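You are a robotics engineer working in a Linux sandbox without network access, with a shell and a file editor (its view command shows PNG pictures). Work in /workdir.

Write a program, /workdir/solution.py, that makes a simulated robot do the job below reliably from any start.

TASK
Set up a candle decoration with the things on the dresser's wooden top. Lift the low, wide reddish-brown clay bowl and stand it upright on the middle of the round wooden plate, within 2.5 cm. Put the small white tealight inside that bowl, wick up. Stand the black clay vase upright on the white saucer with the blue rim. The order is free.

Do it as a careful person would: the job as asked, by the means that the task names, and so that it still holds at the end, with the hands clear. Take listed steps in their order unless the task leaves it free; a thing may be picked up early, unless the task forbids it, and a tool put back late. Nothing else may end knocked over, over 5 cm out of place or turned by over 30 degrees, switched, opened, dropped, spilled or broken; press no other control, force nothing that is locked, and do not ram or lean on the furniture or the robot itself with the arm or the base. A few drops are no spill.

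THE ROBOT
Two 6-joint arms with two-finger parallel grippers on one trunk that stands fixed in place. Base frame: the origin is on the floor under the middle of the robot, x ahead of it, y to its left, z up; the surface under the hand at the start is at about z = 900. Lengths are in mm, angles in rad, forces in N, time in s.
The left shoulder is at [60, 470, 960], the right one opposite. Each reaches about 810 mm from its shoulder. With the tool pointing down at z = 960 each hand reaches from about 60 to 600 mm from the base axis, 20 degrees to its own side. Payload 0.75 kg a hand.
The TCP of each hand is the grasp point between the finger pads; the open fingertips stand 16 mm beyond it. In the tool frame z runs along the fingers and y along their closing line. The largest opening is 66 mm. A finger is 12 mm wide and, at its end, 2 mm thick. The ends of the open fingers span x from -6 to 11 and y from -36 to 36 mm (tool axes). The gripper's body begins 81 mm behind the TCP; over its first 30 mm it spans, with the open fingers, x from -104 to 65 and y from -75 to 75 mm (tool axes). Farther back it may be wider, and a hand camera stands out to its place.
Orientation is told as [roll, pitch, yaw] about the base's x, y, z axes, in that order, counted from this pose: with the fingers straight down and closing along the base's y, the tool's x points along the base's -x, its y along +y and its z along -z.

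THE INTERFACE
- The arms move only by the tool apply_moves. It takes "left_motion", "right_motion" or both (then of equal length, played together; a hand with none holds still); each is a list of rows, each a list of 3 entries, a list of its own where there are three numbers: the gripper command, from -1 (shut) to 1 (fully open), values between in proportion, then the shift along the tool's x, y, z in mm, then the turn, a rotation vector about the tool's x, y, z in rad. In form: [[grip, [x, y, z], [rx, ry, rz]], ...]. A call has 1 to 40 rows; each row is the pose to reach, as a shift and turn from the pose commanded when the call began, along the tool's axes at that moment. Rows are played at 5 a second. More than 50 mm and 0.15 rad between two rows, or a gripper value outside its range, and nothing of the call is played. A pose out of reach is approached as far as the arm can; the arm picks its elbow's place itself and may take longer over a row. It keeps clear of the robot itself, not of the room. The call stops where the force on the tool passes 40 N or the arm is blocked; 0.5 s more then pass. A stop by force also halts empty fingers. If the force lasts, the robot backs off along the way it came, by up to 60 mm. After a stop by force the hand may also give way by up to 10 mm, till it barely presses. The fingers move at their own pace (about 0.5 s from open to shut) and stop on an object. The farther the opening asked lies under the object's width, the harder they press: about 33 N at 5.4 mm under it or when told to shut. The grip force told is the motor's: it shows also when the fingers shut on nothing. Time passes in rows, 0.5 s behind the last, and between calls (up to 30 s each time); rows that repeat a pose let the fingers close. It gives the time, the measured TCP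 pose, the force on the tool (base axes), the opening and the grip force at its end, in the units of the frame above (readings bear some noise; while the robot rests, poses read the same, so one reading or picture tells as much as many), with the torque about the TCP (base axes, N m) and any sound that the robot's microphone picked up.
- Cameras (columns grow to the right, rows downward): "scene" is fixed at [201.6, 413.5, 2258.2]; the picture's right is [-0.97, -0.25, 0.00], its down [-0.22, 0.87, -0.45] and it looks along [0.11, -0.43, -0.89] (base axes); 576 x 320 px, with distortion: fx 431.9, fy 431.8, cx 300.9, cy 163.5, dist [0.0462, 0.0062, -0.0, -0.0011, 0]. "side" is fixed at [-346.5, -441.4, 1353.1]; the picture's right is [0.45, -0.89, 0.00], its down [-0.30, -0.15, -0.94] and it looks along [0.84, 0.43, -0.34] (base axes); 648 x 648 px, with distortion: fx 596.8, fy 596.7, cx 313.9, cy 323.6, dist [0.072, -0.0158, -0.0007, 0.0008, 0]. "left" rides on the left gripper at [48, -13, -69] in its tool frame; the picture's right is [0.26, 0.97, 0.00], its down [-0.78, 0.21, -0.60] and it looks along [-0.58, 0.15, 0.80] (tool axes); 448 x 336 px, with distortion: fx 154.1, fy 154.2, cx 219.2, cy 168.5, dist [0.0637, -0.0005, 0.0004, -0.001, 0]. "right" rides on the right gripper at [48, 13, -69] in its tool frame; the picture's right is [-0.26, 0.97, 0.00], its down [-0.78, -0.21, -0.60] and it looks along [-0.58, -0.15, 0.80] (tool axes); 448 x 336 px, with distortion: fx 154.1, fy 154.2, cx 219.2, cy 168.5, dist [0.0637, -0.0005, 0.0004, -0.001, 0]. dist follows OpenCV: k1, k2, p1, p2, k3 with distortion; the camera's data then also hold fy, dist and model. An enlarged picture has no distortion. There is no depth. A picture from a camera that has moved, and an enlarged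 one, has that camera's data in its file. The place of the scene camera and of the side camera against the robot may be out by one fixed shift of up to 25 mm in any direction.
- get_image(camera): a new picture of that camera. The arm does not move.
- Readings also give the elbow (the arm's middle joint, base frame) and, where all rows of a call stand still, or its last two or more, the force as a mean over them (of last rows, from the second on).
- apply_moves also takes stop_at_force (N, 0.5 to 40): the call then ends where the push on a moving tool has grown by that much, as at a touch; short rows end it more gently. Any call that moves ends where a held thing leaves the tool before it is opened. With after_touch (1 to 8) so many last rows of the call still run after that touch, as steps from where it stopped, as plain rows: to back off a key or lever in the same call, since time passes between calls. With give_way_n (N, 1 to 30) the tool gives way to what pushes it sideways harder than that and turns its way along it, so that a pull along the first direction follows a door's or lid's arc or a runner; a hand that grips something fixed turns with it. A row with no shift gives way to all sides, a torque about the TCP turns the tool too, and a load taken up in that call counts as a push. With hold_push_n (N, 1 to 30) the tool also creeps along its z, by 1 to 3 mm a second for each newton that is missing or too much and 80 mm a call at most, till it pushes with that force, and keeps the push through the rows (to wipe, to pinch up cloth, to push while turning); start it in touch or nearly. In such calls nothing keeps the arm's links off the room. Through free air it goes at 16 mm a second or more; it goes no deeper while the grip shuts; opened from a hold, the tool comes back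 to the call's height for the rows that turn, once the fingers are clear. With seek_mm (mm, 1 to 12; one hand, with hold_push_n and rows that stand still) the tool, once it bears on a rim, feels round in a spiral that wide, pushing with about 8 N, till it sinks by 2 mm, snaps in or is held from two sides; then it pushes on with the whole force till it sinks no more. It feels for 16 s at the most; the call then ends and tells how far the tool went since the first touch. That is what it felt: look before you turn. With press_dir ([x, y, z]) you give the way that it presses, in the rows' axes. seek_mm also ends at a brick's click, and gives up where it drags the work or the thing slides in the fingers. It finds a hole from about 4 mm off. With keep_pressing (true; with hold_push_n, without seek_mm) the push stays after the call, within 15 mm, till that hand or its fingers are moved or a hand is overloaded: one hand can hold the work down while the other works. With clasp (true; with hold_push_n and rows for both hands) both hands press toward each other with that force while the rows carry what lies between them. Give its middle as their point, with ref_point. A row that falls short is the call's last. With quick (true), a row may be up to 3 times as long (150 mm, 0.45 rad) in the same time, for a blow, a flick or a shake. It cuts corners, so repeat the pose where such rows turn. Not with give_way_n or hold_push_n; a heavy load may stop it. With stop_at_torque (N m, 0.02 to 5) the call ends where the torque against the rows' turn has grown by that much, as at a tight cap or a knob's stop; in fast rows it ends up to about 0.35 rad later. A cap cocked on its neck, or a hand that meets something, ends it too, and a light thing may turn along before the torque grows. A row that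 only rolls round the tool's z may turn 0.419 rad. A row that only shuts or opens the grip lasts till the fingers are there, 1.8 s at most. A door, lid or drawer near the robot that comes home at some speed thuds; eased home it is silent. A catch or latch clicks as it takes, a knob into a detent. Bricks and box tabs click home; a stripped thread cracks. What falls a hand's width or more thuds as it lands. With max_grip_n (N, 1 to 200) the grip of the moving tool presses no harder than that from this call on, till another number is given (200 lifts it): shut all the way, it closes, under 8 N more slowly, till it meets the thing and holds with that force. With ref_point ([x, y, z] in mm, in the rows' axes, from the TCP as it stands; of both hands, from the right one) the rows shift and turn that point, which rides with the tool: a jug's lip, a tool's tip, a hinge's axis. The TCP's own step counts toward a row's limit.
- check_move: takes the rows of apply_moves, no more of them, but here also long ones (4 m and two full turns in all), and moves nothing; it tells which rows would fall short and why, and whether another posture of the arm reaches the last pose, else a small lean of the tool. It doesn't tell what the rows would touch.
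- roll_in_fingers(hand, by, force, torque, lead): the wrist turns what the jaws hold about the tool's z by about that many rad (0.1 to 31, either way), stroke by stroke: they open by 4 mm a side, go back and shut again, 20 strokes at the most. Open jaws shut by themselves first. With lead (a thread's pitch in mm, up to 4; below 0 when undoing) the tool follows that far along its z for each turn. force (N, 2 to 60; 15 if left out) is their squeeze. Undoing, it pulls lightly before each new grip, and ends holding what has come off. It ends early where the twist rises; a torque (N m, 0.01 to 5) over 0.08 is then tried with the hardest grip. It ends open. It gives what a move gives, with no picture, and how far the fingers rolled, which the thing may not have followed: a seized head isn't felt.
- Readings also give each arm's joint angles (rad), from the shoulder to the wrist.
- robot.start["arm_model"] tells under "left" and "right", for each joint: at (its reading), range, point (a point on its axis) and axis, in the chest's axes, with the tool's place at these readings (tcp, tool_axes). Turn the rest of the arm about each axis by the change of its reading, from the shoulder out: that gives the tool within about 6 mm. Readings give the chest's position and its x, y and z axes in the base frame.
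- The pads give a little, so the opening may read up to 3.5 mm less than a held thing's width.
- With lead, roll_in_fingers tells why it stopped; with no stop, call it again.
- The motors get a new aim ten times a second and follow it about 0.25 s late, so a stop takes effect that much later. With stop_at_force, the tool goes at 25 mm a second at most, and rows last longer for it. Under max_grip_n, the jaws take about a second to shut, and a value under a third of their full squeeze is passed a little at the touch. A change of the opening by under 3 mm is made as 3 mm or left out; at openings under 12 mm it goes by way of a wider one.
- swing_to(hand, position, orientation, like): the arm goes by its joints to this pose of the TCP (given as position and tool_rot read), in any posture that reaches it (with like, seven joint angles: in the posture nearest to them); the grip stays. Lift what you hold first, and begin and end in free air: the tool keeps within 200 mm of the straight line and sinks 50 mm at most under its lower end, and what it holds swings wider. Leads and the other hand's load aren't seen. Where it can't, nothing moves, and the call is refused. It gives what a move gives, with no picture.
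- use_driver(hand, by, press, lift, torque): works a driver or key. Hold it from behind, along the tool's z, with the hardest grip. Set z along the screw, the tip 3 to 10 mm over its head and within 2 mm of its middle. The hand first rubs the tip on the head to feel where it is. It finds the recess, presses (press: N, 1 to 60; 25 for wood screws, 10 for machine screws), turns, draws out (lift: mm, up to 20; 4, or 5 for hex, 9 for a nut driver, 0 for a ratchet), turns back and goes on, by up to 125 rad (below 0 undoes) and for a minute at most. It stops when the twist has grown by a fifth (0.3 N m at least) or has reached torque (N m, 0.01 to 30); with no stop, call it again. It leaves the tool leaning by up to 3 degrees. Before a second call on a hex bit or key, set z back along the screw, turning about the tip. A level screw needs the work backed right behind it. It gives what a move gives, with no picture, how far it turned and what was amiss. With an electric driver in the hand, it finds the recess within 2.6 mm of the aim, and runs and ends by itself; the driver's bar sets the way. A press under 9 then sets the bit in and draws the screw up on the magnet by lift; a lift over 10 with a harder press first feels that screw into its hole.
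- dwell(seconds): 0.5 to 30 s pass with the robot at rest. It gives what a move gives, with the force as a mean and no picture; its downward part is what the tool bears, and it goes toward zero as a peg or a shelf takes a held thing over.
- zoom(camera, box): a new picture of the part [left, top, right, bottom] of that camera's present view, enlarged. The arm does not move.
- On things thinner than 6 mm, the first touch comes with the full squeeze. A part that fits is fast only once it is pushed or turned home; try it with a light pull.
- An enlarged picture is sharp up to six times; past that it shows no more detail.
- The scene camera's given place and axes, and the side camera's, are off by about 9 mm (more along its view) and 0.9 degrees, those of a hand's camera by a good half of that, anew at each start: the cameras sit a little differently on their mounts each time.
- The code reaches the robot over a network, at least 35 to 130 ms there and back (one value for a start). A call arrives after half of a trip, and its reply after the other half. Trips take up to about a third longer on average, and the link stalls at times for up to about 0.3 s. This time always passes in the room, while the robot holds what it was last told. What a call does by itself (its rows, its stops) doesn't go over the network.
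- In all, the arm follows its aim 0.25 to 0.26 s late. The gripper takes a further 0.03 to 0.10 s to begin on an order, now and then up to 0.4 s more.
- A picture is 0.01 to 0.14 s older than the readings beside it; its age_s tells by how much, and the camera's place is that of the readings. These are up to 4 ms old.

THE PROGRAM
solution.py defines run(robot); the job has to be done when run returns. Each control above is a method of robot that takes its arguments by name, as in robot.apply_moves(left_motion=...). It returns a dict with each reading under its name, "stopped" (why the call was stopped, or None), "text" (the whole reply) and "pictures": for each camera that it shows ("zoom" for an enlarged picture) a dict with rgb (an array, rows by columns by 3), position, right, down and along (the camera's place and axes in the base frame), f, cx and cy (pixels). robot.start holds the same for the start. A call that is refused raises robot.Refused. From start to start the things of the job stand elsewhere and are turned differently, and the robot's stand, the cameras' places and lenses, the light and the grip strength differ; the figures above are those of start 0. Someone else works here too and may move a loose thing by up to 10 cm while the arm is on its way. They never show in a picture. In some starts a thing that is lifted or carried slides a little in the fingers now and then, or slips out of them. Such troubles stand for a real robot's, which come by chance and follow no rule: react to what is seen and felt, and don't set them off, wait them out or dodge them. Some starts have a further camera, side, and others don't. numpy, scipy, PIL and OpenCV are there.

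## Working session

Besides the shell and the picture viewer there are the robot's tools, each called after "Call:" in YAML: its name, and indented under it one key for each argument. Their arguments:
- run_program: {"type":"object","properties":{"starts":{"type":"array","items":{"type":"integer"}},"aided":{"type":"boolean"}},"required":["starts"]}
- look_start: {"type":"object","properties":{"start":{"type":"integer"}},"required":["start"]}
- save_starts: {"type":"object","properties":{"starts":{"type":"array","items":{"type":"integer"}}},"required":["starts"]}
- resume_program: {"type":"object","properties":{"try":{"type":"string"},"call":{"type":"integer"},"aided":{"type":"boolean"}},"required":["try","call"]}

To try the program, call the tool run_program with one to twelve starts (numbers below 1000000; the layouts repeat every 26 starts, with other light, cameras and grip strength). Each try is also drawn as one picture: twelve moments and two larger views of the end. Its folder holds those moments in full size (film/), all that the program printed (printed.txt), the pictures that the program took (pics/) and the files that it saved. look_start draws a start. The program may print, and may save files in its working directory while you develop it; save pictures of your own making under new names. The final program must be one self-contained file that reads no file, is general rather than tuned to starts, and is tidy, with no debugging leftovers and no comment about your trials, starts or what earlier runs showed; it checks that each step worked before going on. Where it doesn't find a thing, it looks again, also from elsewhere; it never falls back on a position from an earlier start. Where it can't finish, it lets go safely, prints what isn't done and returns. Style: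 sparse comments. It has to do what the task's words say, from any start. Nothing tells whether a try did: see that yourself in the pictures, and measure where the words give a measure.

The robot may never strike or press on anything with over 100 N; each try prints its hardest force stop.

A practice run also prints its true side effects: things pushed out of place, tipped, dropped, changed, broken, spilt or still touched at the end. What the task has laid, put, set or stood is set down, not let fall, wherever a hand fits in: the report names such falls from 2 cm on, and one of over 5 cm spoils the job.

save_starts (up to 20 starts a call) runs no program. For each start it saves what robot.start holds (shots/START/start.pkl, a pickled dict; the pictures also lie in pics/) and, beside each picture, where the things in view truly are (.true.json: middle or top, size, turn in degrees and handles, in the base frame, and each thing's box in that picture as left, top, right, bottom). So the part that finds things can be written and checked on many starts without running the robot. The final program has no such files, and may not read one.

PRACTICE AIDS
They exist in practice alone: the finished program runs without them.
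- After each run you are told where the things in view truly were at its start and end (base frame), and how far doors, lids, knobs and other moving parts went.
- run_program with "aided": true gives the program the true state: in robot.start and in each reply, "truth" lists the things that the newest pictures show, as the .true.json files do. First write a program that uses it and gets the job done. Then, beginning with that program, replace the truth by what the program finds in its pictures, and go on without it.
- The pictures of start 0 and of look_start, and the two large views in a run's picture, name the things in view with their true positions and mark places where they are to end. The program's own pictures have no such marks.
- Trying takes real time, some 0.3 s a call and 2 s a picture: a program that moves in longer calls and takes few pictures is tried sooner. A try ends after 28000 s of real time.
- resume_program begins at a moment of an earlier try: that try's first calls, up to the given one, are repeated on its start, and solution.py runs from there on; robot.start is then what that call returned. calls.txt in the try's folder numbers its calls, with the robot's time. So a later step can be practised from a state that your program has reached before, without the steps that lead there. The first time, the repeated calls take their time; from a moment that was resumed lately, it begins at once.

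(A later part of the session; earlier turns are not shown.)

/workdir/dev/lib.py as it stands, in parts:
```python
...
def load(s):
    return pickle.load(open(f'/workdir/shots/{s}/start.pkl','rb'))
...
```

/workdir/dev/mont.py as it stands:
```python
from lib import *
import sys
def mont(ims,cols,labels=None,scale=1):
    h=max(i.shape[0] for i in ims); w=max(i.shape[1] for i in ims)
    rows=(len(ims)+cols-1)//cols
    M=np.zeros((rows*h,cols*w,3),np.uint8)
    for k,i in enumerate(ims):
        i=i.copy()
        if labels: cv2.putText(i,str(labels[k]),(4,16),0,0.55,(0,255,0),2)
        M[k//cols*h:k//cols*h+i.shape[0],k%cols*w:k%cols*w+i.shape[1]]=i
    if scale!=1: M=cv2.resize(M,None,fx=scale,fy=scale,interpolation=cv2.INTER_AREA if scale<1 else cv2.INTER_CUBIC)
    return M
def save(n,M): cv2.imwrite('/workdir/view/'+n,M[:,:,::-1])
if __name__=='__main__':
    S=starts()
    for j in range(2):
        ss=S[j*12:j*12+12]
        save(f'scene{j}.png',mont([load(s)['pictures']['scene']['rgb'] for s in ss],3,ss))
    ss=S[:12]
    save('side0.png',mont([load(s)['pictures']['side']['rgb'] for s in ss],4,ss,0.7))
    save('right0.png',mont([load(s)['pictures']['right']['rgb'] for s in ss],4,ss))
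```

View /workdir/view/a.png

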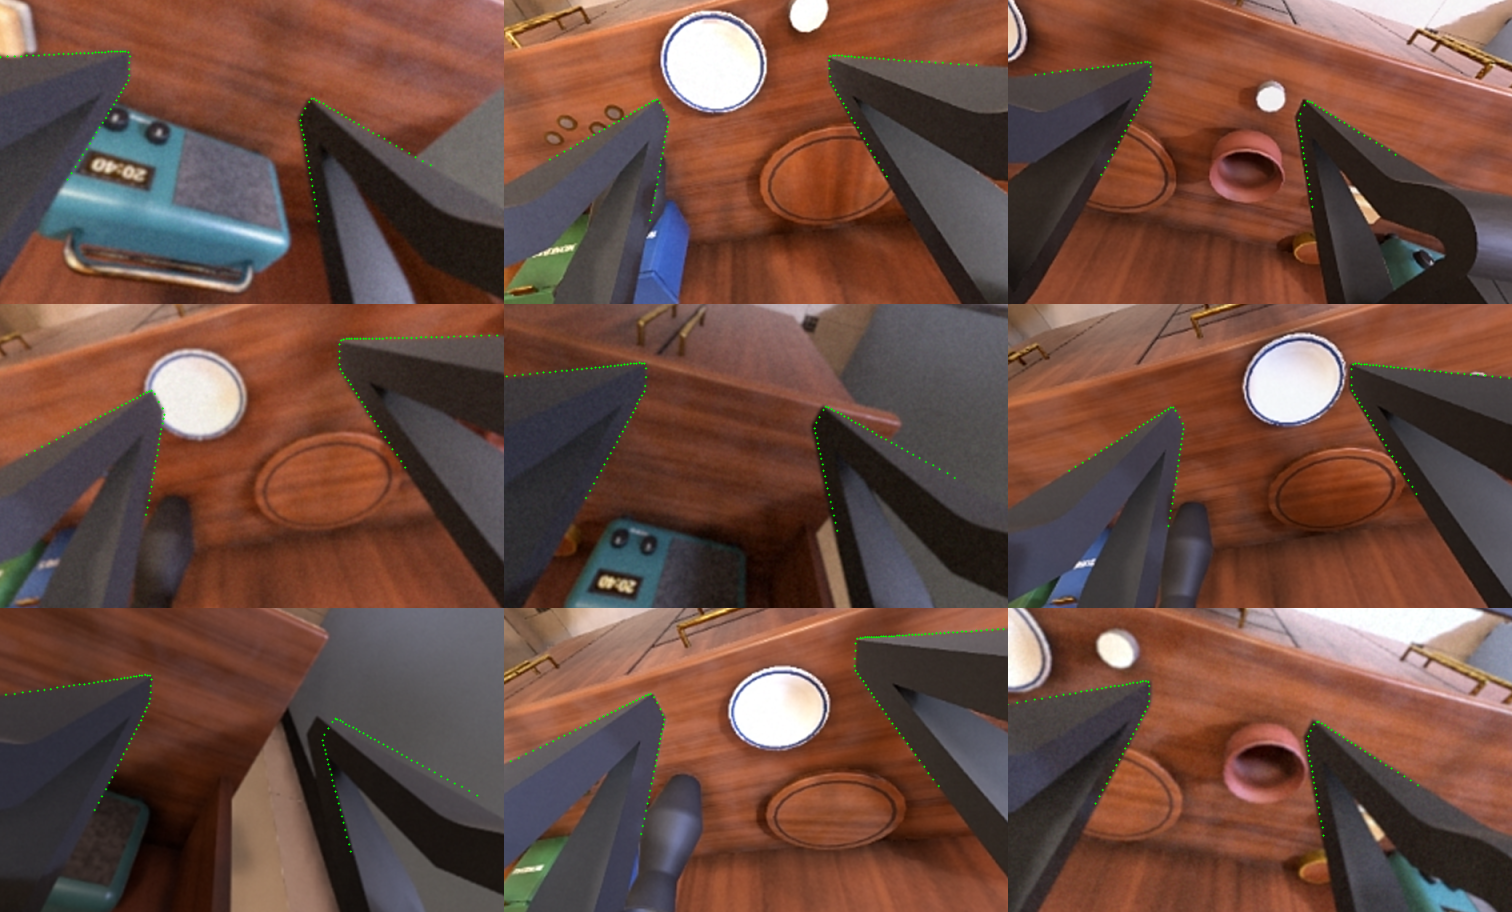

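```bash
cd /workdir; ls -la . dev runs
```

```text
.:
total 44
drwxr-xr-x  8 agent agent 4096 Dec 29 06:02 .
drwxr-xr-x 22 root  root  4096 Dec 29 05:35 ..
drwxr-xr-x  2 agent agent 4096 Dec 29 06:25 dev
drwxr-xr-x  2 agent agent 4096 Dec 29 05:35 pics
drwxr-xr-x  7 agent agent 4096 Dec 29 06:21 runs
drwxr-xr-x 41 agent agent 4096 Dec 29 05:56 shots
-rw-r--r--  1 agent agent 6705 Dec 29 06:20 solution.py
drwxr-xr-x  3 agent agent 4096 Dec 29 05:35 start0
drwxr-xr-x  2 agent agent 4096 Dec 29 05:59 view

dev:
total 60
drwxr-xr-x 2 agent agent 4096 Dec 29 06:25 .
drwxr-xr-x 8 agent agent 4096 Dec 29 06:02 ..
-rw-r--r-- 1 agent agent 5672 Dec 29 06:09 aided1.py
-rw-r--r-- 1 agent agent 1613 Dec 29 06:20 char1.py
-rw-r--r-- 1 agent agent 3884 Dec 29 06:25 fing.py
-rw-r--r-- 1 agent agent 1390 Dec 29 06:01 lib.py
-rw-r--r-- 1 agent agent  222 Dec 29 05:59 m2.py
-rw-r--r-- 1 agent agent  964 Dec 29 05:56 mont.py
-rw-r--r-- 1 agent agent 5019 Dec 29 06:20 motion.py
-rw-r--r-- 1 agent agent 4363 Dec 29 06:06 prof.py
-rw-r--r-- 1 agent agent 1824 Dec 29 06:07 prof2.py
-rw-r--r-- 1 agent agent  326 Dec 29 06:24 vl.py

runs:
total 28
drwxr-xr-x 7 agent agent 4096 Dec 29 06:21 .
drwxr-xr-x 8 agent agent 4096 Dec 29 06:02 ..
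drwxr-xr-x 4 agent agent 4096 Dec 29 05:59 003_start1
drwxr-xr-x 4 agent agent 4096 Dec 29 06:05 004_start9
drwxr-xr-x 4 agent agent 4096 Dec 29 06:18 005_start4
drwxr-xr-x 4 agent agent 4096 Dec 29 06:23 006_start17
drwxr-xr-x 4 agent agent 4096 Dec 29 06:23 006_start24
```

```bash
cd /workdir; for f in dev/lib.py dev/motion.py dev/fing.py dev/prof.py; do echo "#### $f"; cat $f; done
```

```text
#### dev/lib.py
import pickle, json, glob, os, numpy as np, cv2
def starts():
    return sorted(int(os.path.basename(d)) for d in glob.glob('/workdir/shots/*') if os.path.exists(d+'/start.pkl'))
def load(s):
    return pickle.load(open(f'/workdir/shots/{s}/start.pkl','rb'))
def truth(s):
    out={}; allt=[]
    for f in glob.glob(f'/workdir/shots/{s}/pics/*.true.json'):
        for t in json.load(open(f))['things']:
            if 'centre' not in t: continue
            k=(t['name'],tuple(t['centre']))
            if k not in [ (a['name'],tuple(a['centre'])) for a in allt]: allt.append(t)
            out.setdefault(t['name'],t)
    out['_all']=allt
    return out
from scipy.spatial.transform import Rotation as Rot
R0=np.diag([-1.,1,-1])
def toolR(rpy): return Rot.from_euler('xyz',rpy).as_matrix()@R0
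def camR(p): return np.array([p['right'],p['down'],p['along']],float).T
def proj(p,X,R=None,t=None):
    R=camR(p) if R is None else R; t=np.array(p['position']) if t is None else t
    c=(np.asarray(X,float)-t)@R
    x,y=c[...,0]/c[...,2],c[...,1]/c[...,2]
    if 'dist' in p:
        k1,k2,p1,p2,k3=p['dist']; r2=x*x+y*y; g=1+k1*r2+k2*r2**2+k3*r2**3
        x,y=x*g+2*p1*x*y+p2*(r2+2*x*x),y*g+p1*(r2+2*y*y)+2*p2*x*y
    return np.stack([p['f']*x+p['cx'],p.get('fy',p['f'])*y+p['cy']],-1)
def loadpic(f):
    p=json.load(open(f[:-4]+'.json')); p['rgb']=cv2.imread(f)[:,:,::-1].copy(); return p
#### dev/motion.py
TOP = 900.0
DOWN = np.diag([-1.0, 1.0, -1.0])
UP = np.array([0.0, 0.0, 1.0])
STRETCH, TIP, WIDE = 596.0, 16.0, 66.0


def turn(v):
    return Rotation.from_rotvec(v).as_matrix()


def rotvec(R):
    return Rotation.from_matrix(R).as_rotvec()


def norm(v):
    return float(np.linalg.norm(v))


class Arm:
    """One arm. A pose is a TCP position, a tilt away from the shoulder and a roll."""

    def __init__(self, robot, side):
        self.robot, self.side = robot, side
        model = robot.start["arm_model"][side]
        chain = np.array([model["point"][i] for i in (1, 3, 5)] + [model["tcp"]])
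        self.shoulder = chain[0] + robot.start["chest position"]
        self.upper, self.fore, self.hand = np.linalg.norm(np.diff(chain, axis=0), axis=1)
        self.lag = np.outer([-1, 1], [0.002, 0.012, 0.012, 0.012, 0.012, 0.004])
        self.grip = 1.0
        self.read(robot.start)
        self.sync()

    def read(self, reply):
        get = lambda key: np.array(reply[f"{self.side}_{key}"], float)
        self.pos, self.force = get("position"), get("contact_force")
        self.rot = Rotation.from_euler("xyz", get("tool_rot")).as_matrix() @ DOWN
        self.gap = float(get("finger_gap"))
        self.q = self.joints(self.pos, self.rot)
        self.reply = reply

    def sync(self):
        self.cmd = self.pos, self.rot
        self.aim, self.tilt = self.pos, np.pi - self.q[[1, 2, 4]].sum()
        M = self.frame(self.pos, self.tilt, 0).T @ self.rot
        self.roll = float(np.arctan2(M[1, 0], M[0, 0]))

    def joints(self, p, R):
        w = p - self.hand * R[:, 2] - self.shoulder
        a, b = self.upper, self.fore
        elbow = np.arccos(np.clip((w @ w - a * a - b * b) / (2 * a * b), -1, 1))
        lift = np.arctan2(norm(w[:2]), w[2]) - np.arctan2(b * np.sin(elbow), a + b * np.cos(elbow))
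        waist = np.arctan2(w[1], w[0])
        wrist = Rotation.from_euler("ZY", [waist, lift + elbow]).as_matrix().T @ R
        return np.r_[waist, lift, elbow, Rotation.from_matrix(wrist).as_euler("ZYZ")]

    def pose(self, q):
        upper, fore = Rotation.from_euler("ZY", [[q[0], q[1]], [q[0], q[1] + q[2]]]).as_matrix()
        R = fore @ Rotation.from_euler("ZYZ", q[3:]).as_matrix()
        return self.shoulder + self.upper * upper[:, 2] + self.fore * fore[:, 2] + self.hand * R[:, 2], R

    def heading(self, p):
        d = np.r_[np.asarray(p)[:2] - self.shoulder[:2], 0]
        return d / norm(d)

    def frame(self, p, tilt, roll):
        h = self.heading(p)
        return Rotation.from_euler("ZYZ", [np.arctan2(h[1], h[0]), np.pi - tilt, roll]).as_matrix()

    def least_tilt(self, p, tilt=0.0):
        while norm(p - self.hand * self.frame(p, tilt, 0)[:, 2] - self.shoulder) > STRETCH and tilt < 1.3:
            tilt += 0.005
        return tilt

    def play(self, poses, **options):
        for i in range(0, len(poses), 40):
            part = poses[i:i + 40]
            p0, R0 = self.cmd
            rows = [[self.grip, (R0.T @ (p - p0)).tolist(), rotvec(R0.T @ R).tolist()] for p, R in part]
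            self.read(self.robot.apply_moves(**{f"{self.side}_motion": rows}, **options))
            if self.reply["stopped"] or "short" in self.reply["text"]:
                print("STOPPED", self.reply["text"])
                self.sync()
                return False
            self.cmd = part[-1]
        return True

    def go(self, p, tilt=None, roll=None, step=30.0, learn=True, **options):
        p = np.array(p, float)
        tilt = self.tilt if tilt is None else tilt
        roll = self.roll if roll is None else roll
        a, b = np.r_[self.aim, self.tilt, self.roll], np.r_[p, tilt, roll]
        swing = np.arccos(np.clip(self.heading(a) @ self.heading(b), -1, 1)) + norm(b[3:] - a[3:])
        n = int(np.ceil(1.5 * max(norm(b[:3] - a[:3]) / step, swing / (step * 0.0035), 0.1)))
        start = last = self.q
        poses = []
        for u in (1 - np.cos(np.pi * np.arange(1, n + 1) / n)) / 2:
            s = a + u * (b - a)
            q = self.joints(s[:3], self.frame(s[:3], self.least_tilt(s[:3], s[3]), s[4]))
            moves = abs(q - last) > 0.001
            if not poses:
                way = np.zeros(6)
            way = np.where(moves, np.sign(q - last), way)
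            last = np.where(moves, q, last)
            command = q + self.lag.mean(0) + way * (self.lag[1] - self.lag[0]) / 2
            poses.append(self.pose(command))
        self.aim, self.tilt, self.roll = p, tilt, roll
        done = self.play(poses, **options)
        self.dbg = (way, q - start, command - self.q, q - self.q)
        if done and learn:
            for j in np.flatnonzero(way * (self.q - start) > 0.003):
                self.lag[int(way[j] > 0), j] = command[j] - self.q[j]
        return done

    def rest(self):
        return self.pose(self.q + self.lag.mean(0))

    def fingers(self, gap, rows=3, **options):
        self.grip = float(np.clip(2 * gap / WIDE - 1, -1, 1))
        return self.play([self.rest()] * rows, **options)
#### dev/fing.py
from lib import *
from mont import *
from scipy.optimize import least_squares
from scipy.ndimage import map_coordinates, gaussian_filter
np.set_printoptions(precision=2,suppress=True,linewidth=200)
# per finger: tip xa,xb ; base(z=-30) xc,xd ; shared: tip inner, tip outer, base inner, base outer
def verts(m,sg):
    xa,xb,xc,xd=m[0:4] if sg>0 else m[4:8]; ti,to,bi,bo=m[8:12]
    return np.array([[x,sg*(33+y),z] for z,xs,ys in ((16,(xa,xb),(ti,to)),(-30,(xc,xd),(bi,bo))) for x in xs for y in ys],float)
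def outline(p,R,t,m):
    out=[]
    for sg in (-1,1):
        V=verts(m,sg); u=proj(p,V,R,t); h=cv2.convexHull(u.astype(np.float32),returnPoints=False)[:,0]
        for i,j in zip(h,np.roll(h,-1)):
            if i>=4 and j>=4: continue
            n=max(2,int(np.linalg.norm(u[i]-u[j])/4))
            for w in (np.arange(n)+.5)/n:
                if (V[i]*(1-w)+V[j]*w)[2]>-22: out.append((sg,i,j,w))
    return np.array(out)
def pts(m,o):
    V={-1:verts(m,-1),1:verts(m,1)}; VV=np.stack([V[-1],V[1]]); k=(o[:,0]>0).astype(int)
    A,B=VV[k,o[:,1].astype(int)],VV[k,o[:,2].astype(int)]
    return A+(B-A)*o[:,3:4],(B-A)/np.linalg.norm(B-A,axis=1)[:,None]
data=[]
for s in starts():
    d=load(s)
    for h in ('left','right'):
        p=d['pictures'][h]; Rt=toolR(d[h+'_tool_rot'])
        l=np.log(gaussian_filter(p['rgb'].astype(float),(.7,.7,0))+12)
        data.append(dict(s=s,h=h,p=p,R=Rt.T@camR(p),t=Rt.T@(p['position']-np.array(d[h+'_position'])),F=l[...,0]-l[...,2],x=np.zeros(6)))
m=np.array([-6,6,-21,21,-6,6,-21,21,0,2.5,5.5,21.]); m0=m.copy()
def pose(D,x): return Rot.from_rotvec(x[3:]*.001).as_matrix()@D['R'],D['t']+x[:3]
def normals(D,x,X,T):
    R,t=pose(D,x); u=proj(D['p'],X,R,t); e=proj(D['p'],X+T,R,t)-u; n=np.stack([e[:,1],-e[:,0]],1); return u,n/np.linalg.norm(n,axis=1)[:,None]
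def samp(F,q): return map_coordinates(F,[q[...,1],q[...,0]],order=1,mode='nearest')
for D in data:
    o=outline(D['p'],D['R'],D['t'],m); X,T=pts(m,o); u,n=normals(D,D['x'],X,T)
    g=np.stack(np.meshgrid(*[np.arange(-12,12.1,1.5)]*3),-1).reshape(-1,3)
    U=proj(D['p'],X[None]-g[:,None],D['R'],D['t'])
    sc=np.clip(samp(D['F'],U+3*n)-samp(D['F'],U-3*n),-.4,.4).mean(1)-(g**2).sum(1)*1e-4
    D['x'][:3]=g[sc.argmax()]
for rg in (6,4,3,2,2,2):
    for D in data:
        o=outline(D['p'],*pose(D,D['x']),m); X,T=pts(m,o); u,n=normals(D,D['x'],X,T)
        s=np.arange(-rg-1,rg+1.1,.25); f=samp(D['F'],u[:,None]+n[:,None]*s[None,:,None]); g=f[:,8:]-f[:,:-8]; j=g.argmax(1); ok=g.max(1)>.15
        D['o'],D['m'],D['n']=o[ok],(u+n*s[j+4][:,None])[ok],n[ok]
    def r1(D,x,m): return ((proj(D['p'],pts(m,D['o'])[0],*pose(D,x))-D['m'])*D['n']).sum(1)
    prior=np.array([3,3,3,6,6,6.])
    for it in range(3):
        H=np.diag(1/np.array([5]*8+[.3,1,5,5.])**2); b=-H@(m-m0); keep=[]
        for D in data:
            r=r1(D,D['x'],m); w=1/(1+(r/.7)**2)/1.0
            Jx=np.stack([(r1(D,D['x']+.01*e,m)-r)/.01 for e in np.eye(6)],1); Jm=np.stack([(r1(D,D['x'],m+.01*e)-r)/.01 for e in np.eye(12)],1)
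            A=Jx.T@(w[:,None]*Jx)+np.diag(1/prior**2); Bm=Jx.T@(w[:,None]*Jm); bx=-Jx.T@(w*r)-D['x']/prior**2; Ai=np.linalg.inv(A)
            H+=Jm.T@(w[:,None]*Jm)-Bm.T@Ai@Bm; b+=-Jm.T@(w*r)-Bm.T@Ai@bx; keep.append((Ai,Bm,bx))
        dm=np.linalg.solve(H,b); m=m+dm
        for D,(Ai,Bm,bx) in zip(data,keep): D['x']+=Ai@(bx-Bm@dm)
    print(rg,m,np.median(np.concatenate([abs(r1(D,D['x'],m)) for D in data])))
for h in ('left','right'):
    X=np.array([D['x'] for D in data if D['h']==h]); print(h,X.mean(0),X.std(0),abs(X).max(0))
ims=[]
for D in data[:12]:
    im=cv2.resize(D['p']['rgb'],None,fx=2,fy=2,interpolation=cv2.INTER_CUBIC); o=outline(D['p'],*pose(D,D['x']),m)
    for a in proj(D['p'],pts(m,o)[0],*pose(D,D['x'])): cv2.circle(im,(int(2*a[0]+1),int(2*a[1]+1)),1,(0,255,0),-1)
    ims.append(im[180:560,150:780])
save('a.png',mont(ims[:9],3,scale=.8))
#### dev/prof.py
from lib import *
from mont import *
from scipy.optimize import least_squares
from scipy.ndimage import map_coordinates, gaussian_filter
def sil(prof,C,n=72):
    prof=np.array(prof,float); rho=np.hypot(C[0],C[1]); a0=np.arctan2(C[1],C[0])
    d=np.diff(prof,axis=0); nr,nz=d[:,1],-d[:,0]
    out=[]
    th=np.linspace(-np.pi,np.pi,n,endpoint=False)
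    face=nr[:,None]*(rho*np.cos(th)-prof[:-1,0,None])+nz[:,None]*(C[2]-prof[:-1,1,None])
    for i in range(1,len(prof)-1):
        for t in th[face[i-1]*face[i]<0]: out.append((i,0.,t+a0,0))
    for i in range(len(d)):
        if nr[i]<1e-6: continue
        c=(prof[i,0]-nz[i]*(C[2]-prof[i,1])/nr[i])/rho
        if abs(c)<1:
            m=max(2,int(np.hypot(*d[i])/3))
            for u in (np.arange(m)+.5)/m:
                for sg in (-1,1): out.append((i,u,sg*np.arccos(c)+a0,1))
    o=np.array(out); X,T=pts(prof,o)
    D=X-C; D/=np.linalg.norm(D,axis=1)[:,None]
    Q=X[:,None]+D[:,None]*np.arange(-200,200,1.5)[None,:,None]
    Rz=np.interp(Q[...,2],prof[1:-1,1],prof[1:-1,0],left=-1,right=-1)
    return o[~(np.hypot(Q[...,0],Q[...,1])<Rz-0.4).any(1)]
def pts(prof,o):
    prof=np.array(prof,float); i=o[:,0].astype(int); d=prof[i+1]-prof[i]
    rz=prof[i]+o[:,1:2]*d; c,s=np.cos(o[:,2]),np.sin(o[:,2])
    X=np.stack([rz[:,0]*c,rz[:,0]*s,rz[:,1]],1)
    T=np.where(o[:,3:4]>0,np.stack([d[:,0]*c,d[:,0]*s,d[:,1]],1),np.stack([-s,c,0*c],1))
    return X,T/np.linalg.norm(T,axis=1)[:,None]
def feat(rgb):
    l=np.log(gaussian_filter(rgb.astype(float),(1,1,0))+8)
    return np.stack([l[...,0]-l[...,1],l[...,1]-l[...,2],l.mean(2)*0.4],-1)
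def fitprof(views,mk,p0,rngs=(25,12,6,4,3,3)):
    nv=len(views); x=np.r_[p0,np.zeros(3*nv)]; k=len(p0)
    Fs=[feat(p['rgb']) for p,_ in views]
    for v,(p,B) in enumerate(views):
        o=sil(mk(p0),np.array(p['position'])-B); X,_=pts(mk(p0),o); best=(-1,)
        for dx in np.arange(-60,61,1.5):
            for dy in np.arange(-60,61,1.5):
                t=np.array(p['right'])*dx+np.array(p['down'])*dy
                u=proj(p,X+B+t); c=u.mean(0); n=(u-c)/np.linalg.norm(u-c,axis=1)[:,None]
                H,W=Fs[v].shape[:2]
                g=lambda q:Fs[v][np.clip(q[:,1],0,H-1).astype(int),np.clip(q[:,0],0,W-1).astype(int)]
                sc=np.linalg.norm(np.clip(g(u-8*n)-g(u+8*n),-.25,.25).mean(0))
                if sc>best[0]: best=(sc,t)
        x[k+3*v:k+3*v+3]=best[1]
    for rg in rngs:
        obs=[]
        for v,(p,B) in enumerate(views):
            t=B+x[k+3*v:k+3*v+3]; o=sil(mk(x[:k]),np.array(p['position'])-t); X,T=pts(mk(x[:k]),o)
            u=proj(p,X+t); e=proj(p,X+t+T)-u; n=np.stack([-e[:,1],e[:,0]],1); n/=np.linalg.norm(n,axis=1)[:,None]
            s=np.arange(-rg-1.5,rg+1.6,.5); q=u[:,None]+n[:,None]*s[None,:,None]
            f=np.stack([map_coordinates(Fs[v][...,c],[q[...,1],q[...,0]],order=1) for c in range(3)],-1)
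            g=np.linalg.norm(f[:,6:]-f[:,:-6],axis=2); j=g.argmax(1)
            obs.append((o,u+n*s[j+3][:,None],n))
        def res(x):
            r=[]
            for v,(p,B) in enumerate(views):
                o,m,n=obs[v]; X,_=pts(mk(x[:k]),o)
                r.append(((proj(p,X+B+x[k+3*v:k+3*v+3])-m)*n).sum(1))
            return np.concatenate(r+[(x[:k]-p0)/8,x[k:]/40])
        x=least_squares(res,x,loss='cauchy',f_scale=max(1,rg/5)).x
    ims=[]
    for v,(p,B) in enumerate(views):
        im=p['rgb'].copy(); t=B+x[k+3*v:k+3*v+3]; o=sil(mk(x[:k]),np.array(p['position'])-t)
        for a in proj(p,pts(mk(x[:k]),o)[0]+t): cv2.circle(im,(int(round(a[0])),int(round(a[1]))),1,(0,255,0),-1)
        ims.append(im)
    print(np.round(mk(x[:k]),1).tolist(),x[k:].round(1),np.median(abs(res(x))))
    return ims
if __name__=='__main__':
    A='../runs/003_start1/pics/';Bp='../runs/004_start9/pics/'
    ims=fitprof([(loadpic(A+'001_zoom.png'),np.array([557,-310,900.])),(loadpic(Bp+'004_zoom.png'),np.array([475,-392,900.]))],
      lambda p:[(0,0),(p[0],0),(p[1],p[2]),(p[3],p[4]),(p[5],186),(0,186)],np.array([27,45,78,26,148,31.]))
    ims+=fitprof([(loadpic(A+'002_zoom.png'),np.array([458,158,900.])),(loadpic(Bp+'002_zoom.png'),np.array([325,73,900.])),(loadpic(Bp+'003_zoom.png'),np.array([325,73,900.]))],
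      lambda p:[(0,0),(p[0],0),(p[1],p[2]),(p[3],p[4]),(p[5],p[6]),(p[7],p[8]),(52,67),(0,67)],np.array([30,46,18,52,35,51,45,47,55.]))
    save('a.png',mont(ims[:4],2))
```

```bash
cd /workdir; for f in dev/aided1.py dev/char1.py dev/vl.py dev/mont.py dev/m2.py; do echo "#### $f"; cat $f; done
```

```text
#### dev/aided1.py
def run(robot):
    np.set_printoptions(precision=1,suppress=True,linewidth=200)
    log=[]; T={}
    def upd(r):
        for t in r.get('truth',[]):
            if 'centre' in t: T[t['name'].split()[-1] if t['name'] in ('clay bowl','black clay vase','wooden plate') else t['name']]=t
    upd(robot.start)
    L,R=Arm(robot,'left'),Arm(robot,'right')
    def base(n): return np.array([*T[n]['centre'][:2],T[n]['foot_top_z'][0]])
    def st(a,tag):
        upd(a.reply)
        print(tag,a.side,'t',a.reply['time'],'pos',a.pos,'miss',a.aim-a.pos,'bias',a.bias,'rot',np.degrees(rotvec(a.frame(a.aim,a.least_tilt(a.aim,a.tilt),a.roll).T@a.rot)),'F',a.force,'gap',a.gap,a.reply[a.side+'_finger_force'],'q',np.round(a.reply[a.side+'_joint angles'],2).tolist())
    def tr(n): print('   ',n,T[n]['centre'],T[n]['tilt'],T[n]['yaw'],T[n]['foot_top_z'])
    def pic(a,tag,cam=None,box=None):
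        r=robot.zoom(camera=cam or a.side,box=box) if box else robot.get_image(camera=cam or a.side); upd(r)
        log.append(dict(tag=tag,side=a.side,cam=cam or a.side,pic=list(r['pictures'].values())[0],pos=a.pos,rot=a.rot,gap=a.gap,truth={k:dict(v) for k,v in T.items()}))
    def side(a,tag,X,half=110):
        p=robot.start['pictures']['side']; Rm=np.array([p['right'],p['down'],p['along']]).T
        c=(np.array(X)-p['position'])@Rm
        u,v=p['f']*c[0]/c[2]+p['cx'],p['f']*c[1]/c[2]+p['cy']; h=p['f']*half/c[2]
        b=[int(max(0,u-h)),int(max(0,v-h)),int(min(648,u+h)),int(min(648,v+h))]
        if b[2]-b[0]>20 and b[3]-b[1]>20: pic(a,tag,'side',b)
    def park(a):
        h=a.heading(a.pos); d=norm((a.pos-a.shoulder)[:2])
        a.go(a.shoulder+h*min(d,300)+UP*170,0,0); a.go(a.shoulder+[130,0,170],0,0); st(a,'park')
    def dist(a,p): return norm((p-a.shoulder)[:2])
    def approach(a,p,tilt,roll):
        a.go(a.shoulder+a.heading(p)*300+UP*170,tilt,roll); a.go(p)
    try:
        park(L); park(R); pic(L,'park'); pic(R,'park'); pic(R,'park','scene')
        t,b=base('tealight'),base('bowl')
        a=min((L,R),key=lambda a:max(dist(a,t),dist(a,b)))
        d=b-t; h=a.heading(t); roll=-np.arctan2(h[0]*d[1]-h[1]*d[0],h[:2]@d[:2]); roll=(roll+np.pi/2)%np.pi-np.pi/2
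        approach(a,t+UP*120,0,roll); st(a,'hover'); pic(a,'tea120')
        a.go(t+UP*70); a.settle(); st(a,'70'); pic(a,'tea70')
        a.go(t+UP*42); a.settle(); st(a,'42'); pic(a,'tea42')
        a.go(t+UP*24); a.settle(); st(a,'24'); pic(a,'tea24'); side(a,'tea24',t,80); tr('tealight')
        a.fingers(0,max_grip_n=12); st(a,'shut'); tr('tealight')
        a.go(t+UP*112); st(a,'lift'); pic(a,'teaheld'); tr('tealight')
        a.go(b+UP*112,0,0); a.settle(); st(a,'over'); pic(a,'over112'); tr('tealight')
        a.go(b+UP*75); a.settle(); st(a,'75'); pic(a,'over75'); tr('tealight')
        a.go(b+UP*50); a.settle(); st(a,'50'); pic(a,'over50'); tr('tealight'); tr('bowl')
        for z in range(46,28,-3):
            a.go(b+UP*z); st(a,str(z)); tr('tealight'); tr('bowl')
            if a.pos[2]-a.aim[2]>4: break
        side(a,'in',b+UP*50,90); pic(a,'in')
        a.go(a.aim+UP*5); a.fingers(44); st(a,'open'); tr('tealight'); tr('bowl')
        a.go(b+UP*112); pic(a,'out'); tr('tealight'); tr('bowl')
        b,p=base('bowl'),base('plate')
        o=min((L,R),key=lambda a:max(dist(a,p),dist(a,b)))
        if o is not a: park(a)
        a=o; o=L if a is R else R
        tilt=np.radians(35); roll=np.pi/2*(1 if a is R else -1)
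        def pinch(b):
            h=a.heading(b); z=a.frame(b,tilt,0)[:,2]
            return b-44.3*h+UP*53-TIP*z,z
        g,z=pinch(b)
        approach(a,g-90*z,tilt,roll); a.settle(); st(a,'b90'); pic(a,'b90'); a.fingers(38)
        a.go(g-40*z); a.settle(); st(a,'b40'); pic(a,'b40')
        a.go(g); a.settle(); st(a,'b0'); pic(a,'b0'); side(a,'b0',b+UP*50,100); tr('bowl')
        a.fingers(0,max_grip_n=200); st(a,'shut'); tr('bowl')
        a.go(g+UP*35,step=8); st(a,'lift'); pic(a,'bheld'); side(a,'bheld',b+UP*70,100); tr('bowl'); tr('tealight')
        g,z=pinch(p+UP*16)
        a.go(g+UP*19,step=15); a.settle(); st(a,'overplate'); pic(a,'overplate'); tr('bowl'); tr('plate')
        for dz in range(14,-8,-3):
            a.go(g+UP*dz); st(a,str(dz)); tr('bowl')
            if a.pos[2]-a.aim[2]>4: break
        a.fingers(30); st(a,'open'); tr('bowl'); tr('tealight'); tr('plate')
        a.go(g-70*z,step=12); pic(a,'bdone'); tr('bowl'); a.fingers(66)
        park(a)
        a,o=R,L
        v,s=base('vase'),base('saucer'); tilt=np.radians(75)
        g=v+UP*151; h=a.heading(v)
        a.go(a.shoulder+h*250+UP*170,tilt,0); st(a,'v-start'); a.go(g-130*h); st(a,'v130'); pic(a,'v130')
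        a.go(g-60*h); a.settle(); st(a,'v60'); pic(a,'v60')
        a.go(g,step=10); a.settle(); st(a,'v0'); pic(a,'v0'); side(a,'v0',g,120); tr('vase')
        a.fingers(0); st(a,'shut'); tr('vase')
        a.go(g+UP*30,step=8); st(a,'lift'); pic(a,'vheld'); tr('vase')
        g=s+UP*158
        a.go(g+UP*23,step=15); a.settle(); st(a,'oversaucer'); tr('vase'); tr('saucer')
        ho=o.heading(s); approach(o,s-ho*230+UP*190,np.radians(45),0); st(o,'obs'); pic(o,'obs'); pic(o,'obs','scene'); side(a,'oversaucer',g-UP*70,140)
        for dz in range(14,-10,-3):
            a.go(g+UP*dz); st(a,str(dz)); tr('vase')
            if a.pos[2]-a.aim[2]>4: break
        a.fingers(66); st(a,'open'); tr('vase'); tr('saucer'); pic(o,'obs2')
        a.go(g-70*a.heading(s),step=10); st(a,'back'); tr('vase')
        a.go(a.aim+UP*90); st(a,'up'); park(o); a.go(a.shoulder+[130,0,170],0,0)
        pic(a,'end','scene')
        for n in ('bowl','tealight','plate','vase','saucer'): tr(n)
    finally:
        pickle.dump(log,open('log.pkl','wb'))
#### dev/char1.py
def run(robot):
    np.set_printoptions(precision=1,suppress=True,linewidth=220)
    a=Arm(robot,'right'); print(a.upper,a.fore,a.hand,a.shoulder)
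    def st(tag):
        w,d,l,e=a.dbg
        print('%6s t%.1f'%(tag,a.reply['time']),'miss',a.aim-a.pos,'F',a.force.round(),'move',(d*1e3).round().astype(int),'lag',(l*1e3).round().astype(int),'err',(e*1e3).round().astype(int))
    h=a.heading(a.pos)
    a.go(a.shoulder+h*300+UP*170,0,0); st('in')
    p,R=a.cmd
    r=robot.swing_to(hand='right',position=p.tolist(),orientation=Rotation.from_matrix(R@DOWN).as_euler('xyz').tolist()); print(r['text']); a.read(r); print(p-a.pos)
    h=np.array([.5,.866,0])
    P=lambda r,z:a.shoulder*[1,1,0]+h*r+UP*z
    for r,z in [(400,1050),(400,1020),(400,1000),(400,996),(400,992),(400,995),(403,995),(400,995),(520,1000),(520,1000),(520,980),(520,977),(520,974),(520,977),(523,977),(520,977),(520,977)]:
        a.go(P(r,z)); st('%d,%d'%(r,z))
    for i in range(2):
        a.read(robot.dwell(seconds=1)); print('dwell',a.aim-a.pos,a.force)
    a.fingers(66); print('rest',a.aim-a.pos,a.force)
    a.read(robot.dwell(seconds=2)); print('dwell',a.aim-a.pos,a.force)
    global STRETCH
    STRETCH=604
    for r,z in [(540,977),(550,977),(558,977),(563,977),(540,977)]:
        a.go(P(r,z)); st('%d,%d'%(r,z))
    STRETCH=596
    a.go(P(300,1080),np.radians(55)); st('t55')
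    a.go(P(280,1055)); st('t55'); print(a.reply['right_joint angles'])
    a.go(P(450,1055)); st('t55'); print(a.reply['right_joint angles'])
    a.go(P(450,1055)); st('t55')
    a.go(P(450,1052)); st('t55')
    a.go(P(450,1052)+[3,-2,0]); st('t55')
#### dev/vl.py
from mont import *
import sys,pickle
log=pickle.load(open(sys.argv[1],'rb')); cols=int(sys.argv[2]); sc=float(sys.argv[3])
sel=[(i,l) for i,l in enumerate(log) if eval(sys.argv[4])] if len(sys.argv)>4 else list(enumerate(log))
save('a.png',mont([l['pic']['rgb'] for i,l in sel],cols,['%d %s'%(i,l['tag']) for i,l in sel],sc))
#### dev/mont.py
from lib import *
import sys
def mont(ims,cols,labels=None,scale=1):
    h=max(i.shape[0] for i in ims); w=max(i.shape[1] for i in ims)
    rows=(len(ims)+cols-1)//cols
    M=np.zeros((rows*h,cols*w,3),np.uint8)
    for k,i in enumerate(ims):
        i=i.copy()
        if labels: cv2.putText(i,str(labels[k]),(4,16),0,0.55,(0,255,0),2)
        M[k//cols*h:k//cols*h+i.shape[0],k%cols*w:k%cols*w+i.shape[1]]=i
    if scale!=1: M=cv2.resize(M,None,fx=scale,fy=scale,interpolation=cv2.INTER_AREA if scale<1 else cv2.INTER_CUBIC)
    return M
def save(n,M): cv2.imwrite('/workdir/view/'+n,M[:,:,::-1])
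if __name__=='__main__':
    S=starts()
    for j in range(2):
        ss=S[j*12:j*12+12]
        save(f'scene{j}.png',mont([load(s)['pictures']['scene']['rgb'] for s in ss],3,ss))
    ss=S[:12]
    save('side0.png',mont([load(s)['pictures']['side']['rgb'] for s in ss],4,ss,0.7))
    save('right0.png',mont([load(s)['pictures']['right']['rgb'] for s in ss],4,ss))
#### dev/m2.py
import sys,cv2
from mont import mont,save
out,cols,scale=sys.argv[1],int(sys.argv[2]),float(sys.argv[3])
fs=sys.argv[4:]
save(out,mont([cv2.imread(f)[:,:,::-1] for f in fs],cols,[f.split('/')[-1][:-4] for f in fs],scale))
```

```bash
cd /workdir/dev; python vl.py ../runs/005_start4/log.pkl 4 0.9; python - <<'E'
import pickle
log=pickle.load(open('/workdir/runs/005_start4/log.pkl','rb'))
for i,l in enumerate(log): print(i,l['tag'],l['side'],l['cam'],l['pos'].round(),l['gap'],l['pic']['rgb'].shape)
print(log[0]['truth'])
E
ls ../runs/005_start4 ../runs/005_start4/film
```

```text
0 park left left [ 193.  471. 1128.] 66.0 (336, 448, 3)
1 park right right [ 191. -472. 1130.] 66.0 (336, 448, 3)
2 park right scene [ 191. -472. 1130.] 66.0 (320, 576, 3)
3 tea120 left left [ 322.    6. 1022.] 66.0 (336, 448, 3)
4 tea70 left left [322.   6. 971.] 66.0 (336, 448, 3)
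5 tea42 left left [321.   6. 947.] 66.0 (336, 448, 3)
6 tea24 left left [321.   8. 924.] 66.0 (336, 448, 3)
7 tea24 left side [321.   8. 924.] 66.0 (648, 648, 3)
8 teaheld left left [ 320.    8. 1025.] 0.2 (336, 448, 3)
9 over112 left left [ 408.  204. 1013.] 0.2 (336, 448, 3)
10 over75 left left [408. 205. 975.] 0.2 (336, 448, 3)
11 over50 left left [408. 204. 950.] 0.2 (336, 448, 3)
12 in left side [408. 203. 930.] 0.2 (648, 648, 3)
13 in left left [408. 203. 930.] 0.2 (336, 448, 3)
14 out left left [407. 204. 986.] 27.1 (336, 448, 3)
15 b90 left left [ 327.  267. 1096.] 27.2 (336, 448, 3)
16 b40 left left [ 347.  251. 1051.] 27.3 (336, 448, 3)
17 b0 left left [ 366.  238. 1019.] 27.3 (336, 448, 3)
18 b0 left side [ 366.  238. 1019.] 27.3 (648, 648, 3)
19 bheld left left [ 366.  236. 1047.] 0.0 (336, 448, 3)
20 bheld left side [ 366.  236. 1047.] 0.0 (648, 648, 3)
21 overplate left left [ 530.   36. 1005.] 0.0 (336, 448, 3)
22 bdone left left [ 505.   59. 1032.] 30.0 (336, 448, 3)
23 v130 right right [ 356. -346. 1094.] 66.0 (336, 448, 3)
{'bowl': {'name': 'clay bowl', 'centre': [408.0, 204.0, 934.0], 'size': [105.0, 91.0, 67.0], 'yaw': -168.0, 'tilt': 0, 'foot_top_z': [900.0, 967.0]}, 'plate': {'name': 'wooden plate', 'centre': [570.0, 0.0, 908.0], 'size': [228.0, 228.0, 16.0], 'yaw': -90.0, 'tilt': 0, 'foot_top_z': [900.0, 916.0]}, 'tealight': {'name': 'tealight', 'centre': [321.0, 7.0, 908.0], 'size': [38.0, 38.0, 16.0], 'yaw': 138.0, 'tilt': 0, 'foot_top_z': [900.0, 916.0]}, 'vase': {'name': 'black clay vase', 'centre': [560.0, -260.0, 993.0], 'size': [90.0, 78.0, 186.0], 'yaw': -90.0, 'tilt': 0, 'foot_top_z': [900.0, 1086.0]}, 'saucer': {'name': 'saucer', 'centre': [348.0, -124.0, 908.0], 'size': [124.0, 124.0, 16.0], 'yaw': -133.0, 'tilt': 0, 'foot_top_z': [900.0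, 916.0]}, 'coin': {'name': 'coin', 'centre': [430.0, -300.0, 901.0], 'size': [25.0, 25.0, 2.0], 'yaw': -90.0, 'tilt': 0, 'foot_top_z': [900.0, 902.0]}, 'spare mate gourd': {'name': 'spare mate gourd', 'centre': [545.0, 33.0, 1363.0], 'size': [77.0, 66.0, 89.0], 'yaw': -89.0, 'tilt': 0, 'foot_top_z': [1318.0, 1407.0]}, 'clay jug': {'name': 'clay jug', 'centre': [564.0, 155.0, 1394.0], 'size': [129.0, 100.0, 151.0], 'yaw': -90.0, 'tilt': 0, 'foot_top_z': [1318.0, 1469.0]}, 'dresser top drawer': {'name': 'dresser top drawer', 'centre': [447.0, -10.0, 747.0], 'handles': [[259.0, -10.0, 760.0]], 'moves': 'slides', 'axis': [-1.0, 0.0, 0.0], 'now': 0.0, 'shut_open': [0.0, 310.0]}, 'felt polishing block': {'name': 'felt polishing block', 'centre': [510.0, 420.0, 917.0], 'size': [80.0, 50.0, 34.0], 'yaw': -90.0, 'tilt': 0, 'foot_top_z': [900.0, 934.0]}, 'radio tuning knob': {'name': 'radio tuning knob', 'centre': [557.0, 558.0, 956.0], 'handles': [[556.0, 558.0, 956.0]], 'moves': 'turns', 'axis': [0.99, -0.14, 0.0], 'pivot': [566.0, 556.0, 956.0], 'now': 0.0, 'shut_open': [0.0, 270.0]}, 'radio volume knob': {'name': 'radio volume knob', 'centre': [564.0, 604.0, 956.0], 'handles': [[562.0, 604.0, 956.0]], 'moves': 'turns', 'axis': [0.99, -0.14, 0.0], 'pivot': [572.0, 603.0, 956.0], 'now': 0.0, 'shut_open': [0.0, 270.0]}, 'button tin lid': {'name': 'button tin lid', 'centre': [608.0, -450.0, 1024.0], 'handles': [[551.0, -450.0, 1025.0]], 'moves': 'turns', 'axis': [0.0, 1.0, 0.0], 'pivot': [660.0, -450.0, 1022.0], 'now': -0.0, 'shut_open': [0.0, 100.0]}, 'coin tin lid': {'name': 'coin tin lid', 'centre': [608.0, -590.0, 1024.0], 'handles': [[551.0, -590.0, 1025.0]], 'moves': 'turns', 'axis': [0.0, 1.0, 0.0], 'pivot': [660.0, -590.0, 1022.0], 'now': -0.0, 'shut_open': [0.0, 100.0]}}
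../runs/005_start4:
calls.txt
film
film.png
log.pkl
pics
printed.txt
solution.py

../runs/005_start4/film:
00_0s.png
01_14s.png
02_20s.png
03_25s.png
04_40s.png
05_51s.png
06_63s.png
07_81s.png
08_93s.png
09_99s.png
10_114s.png
11_125s.png
```

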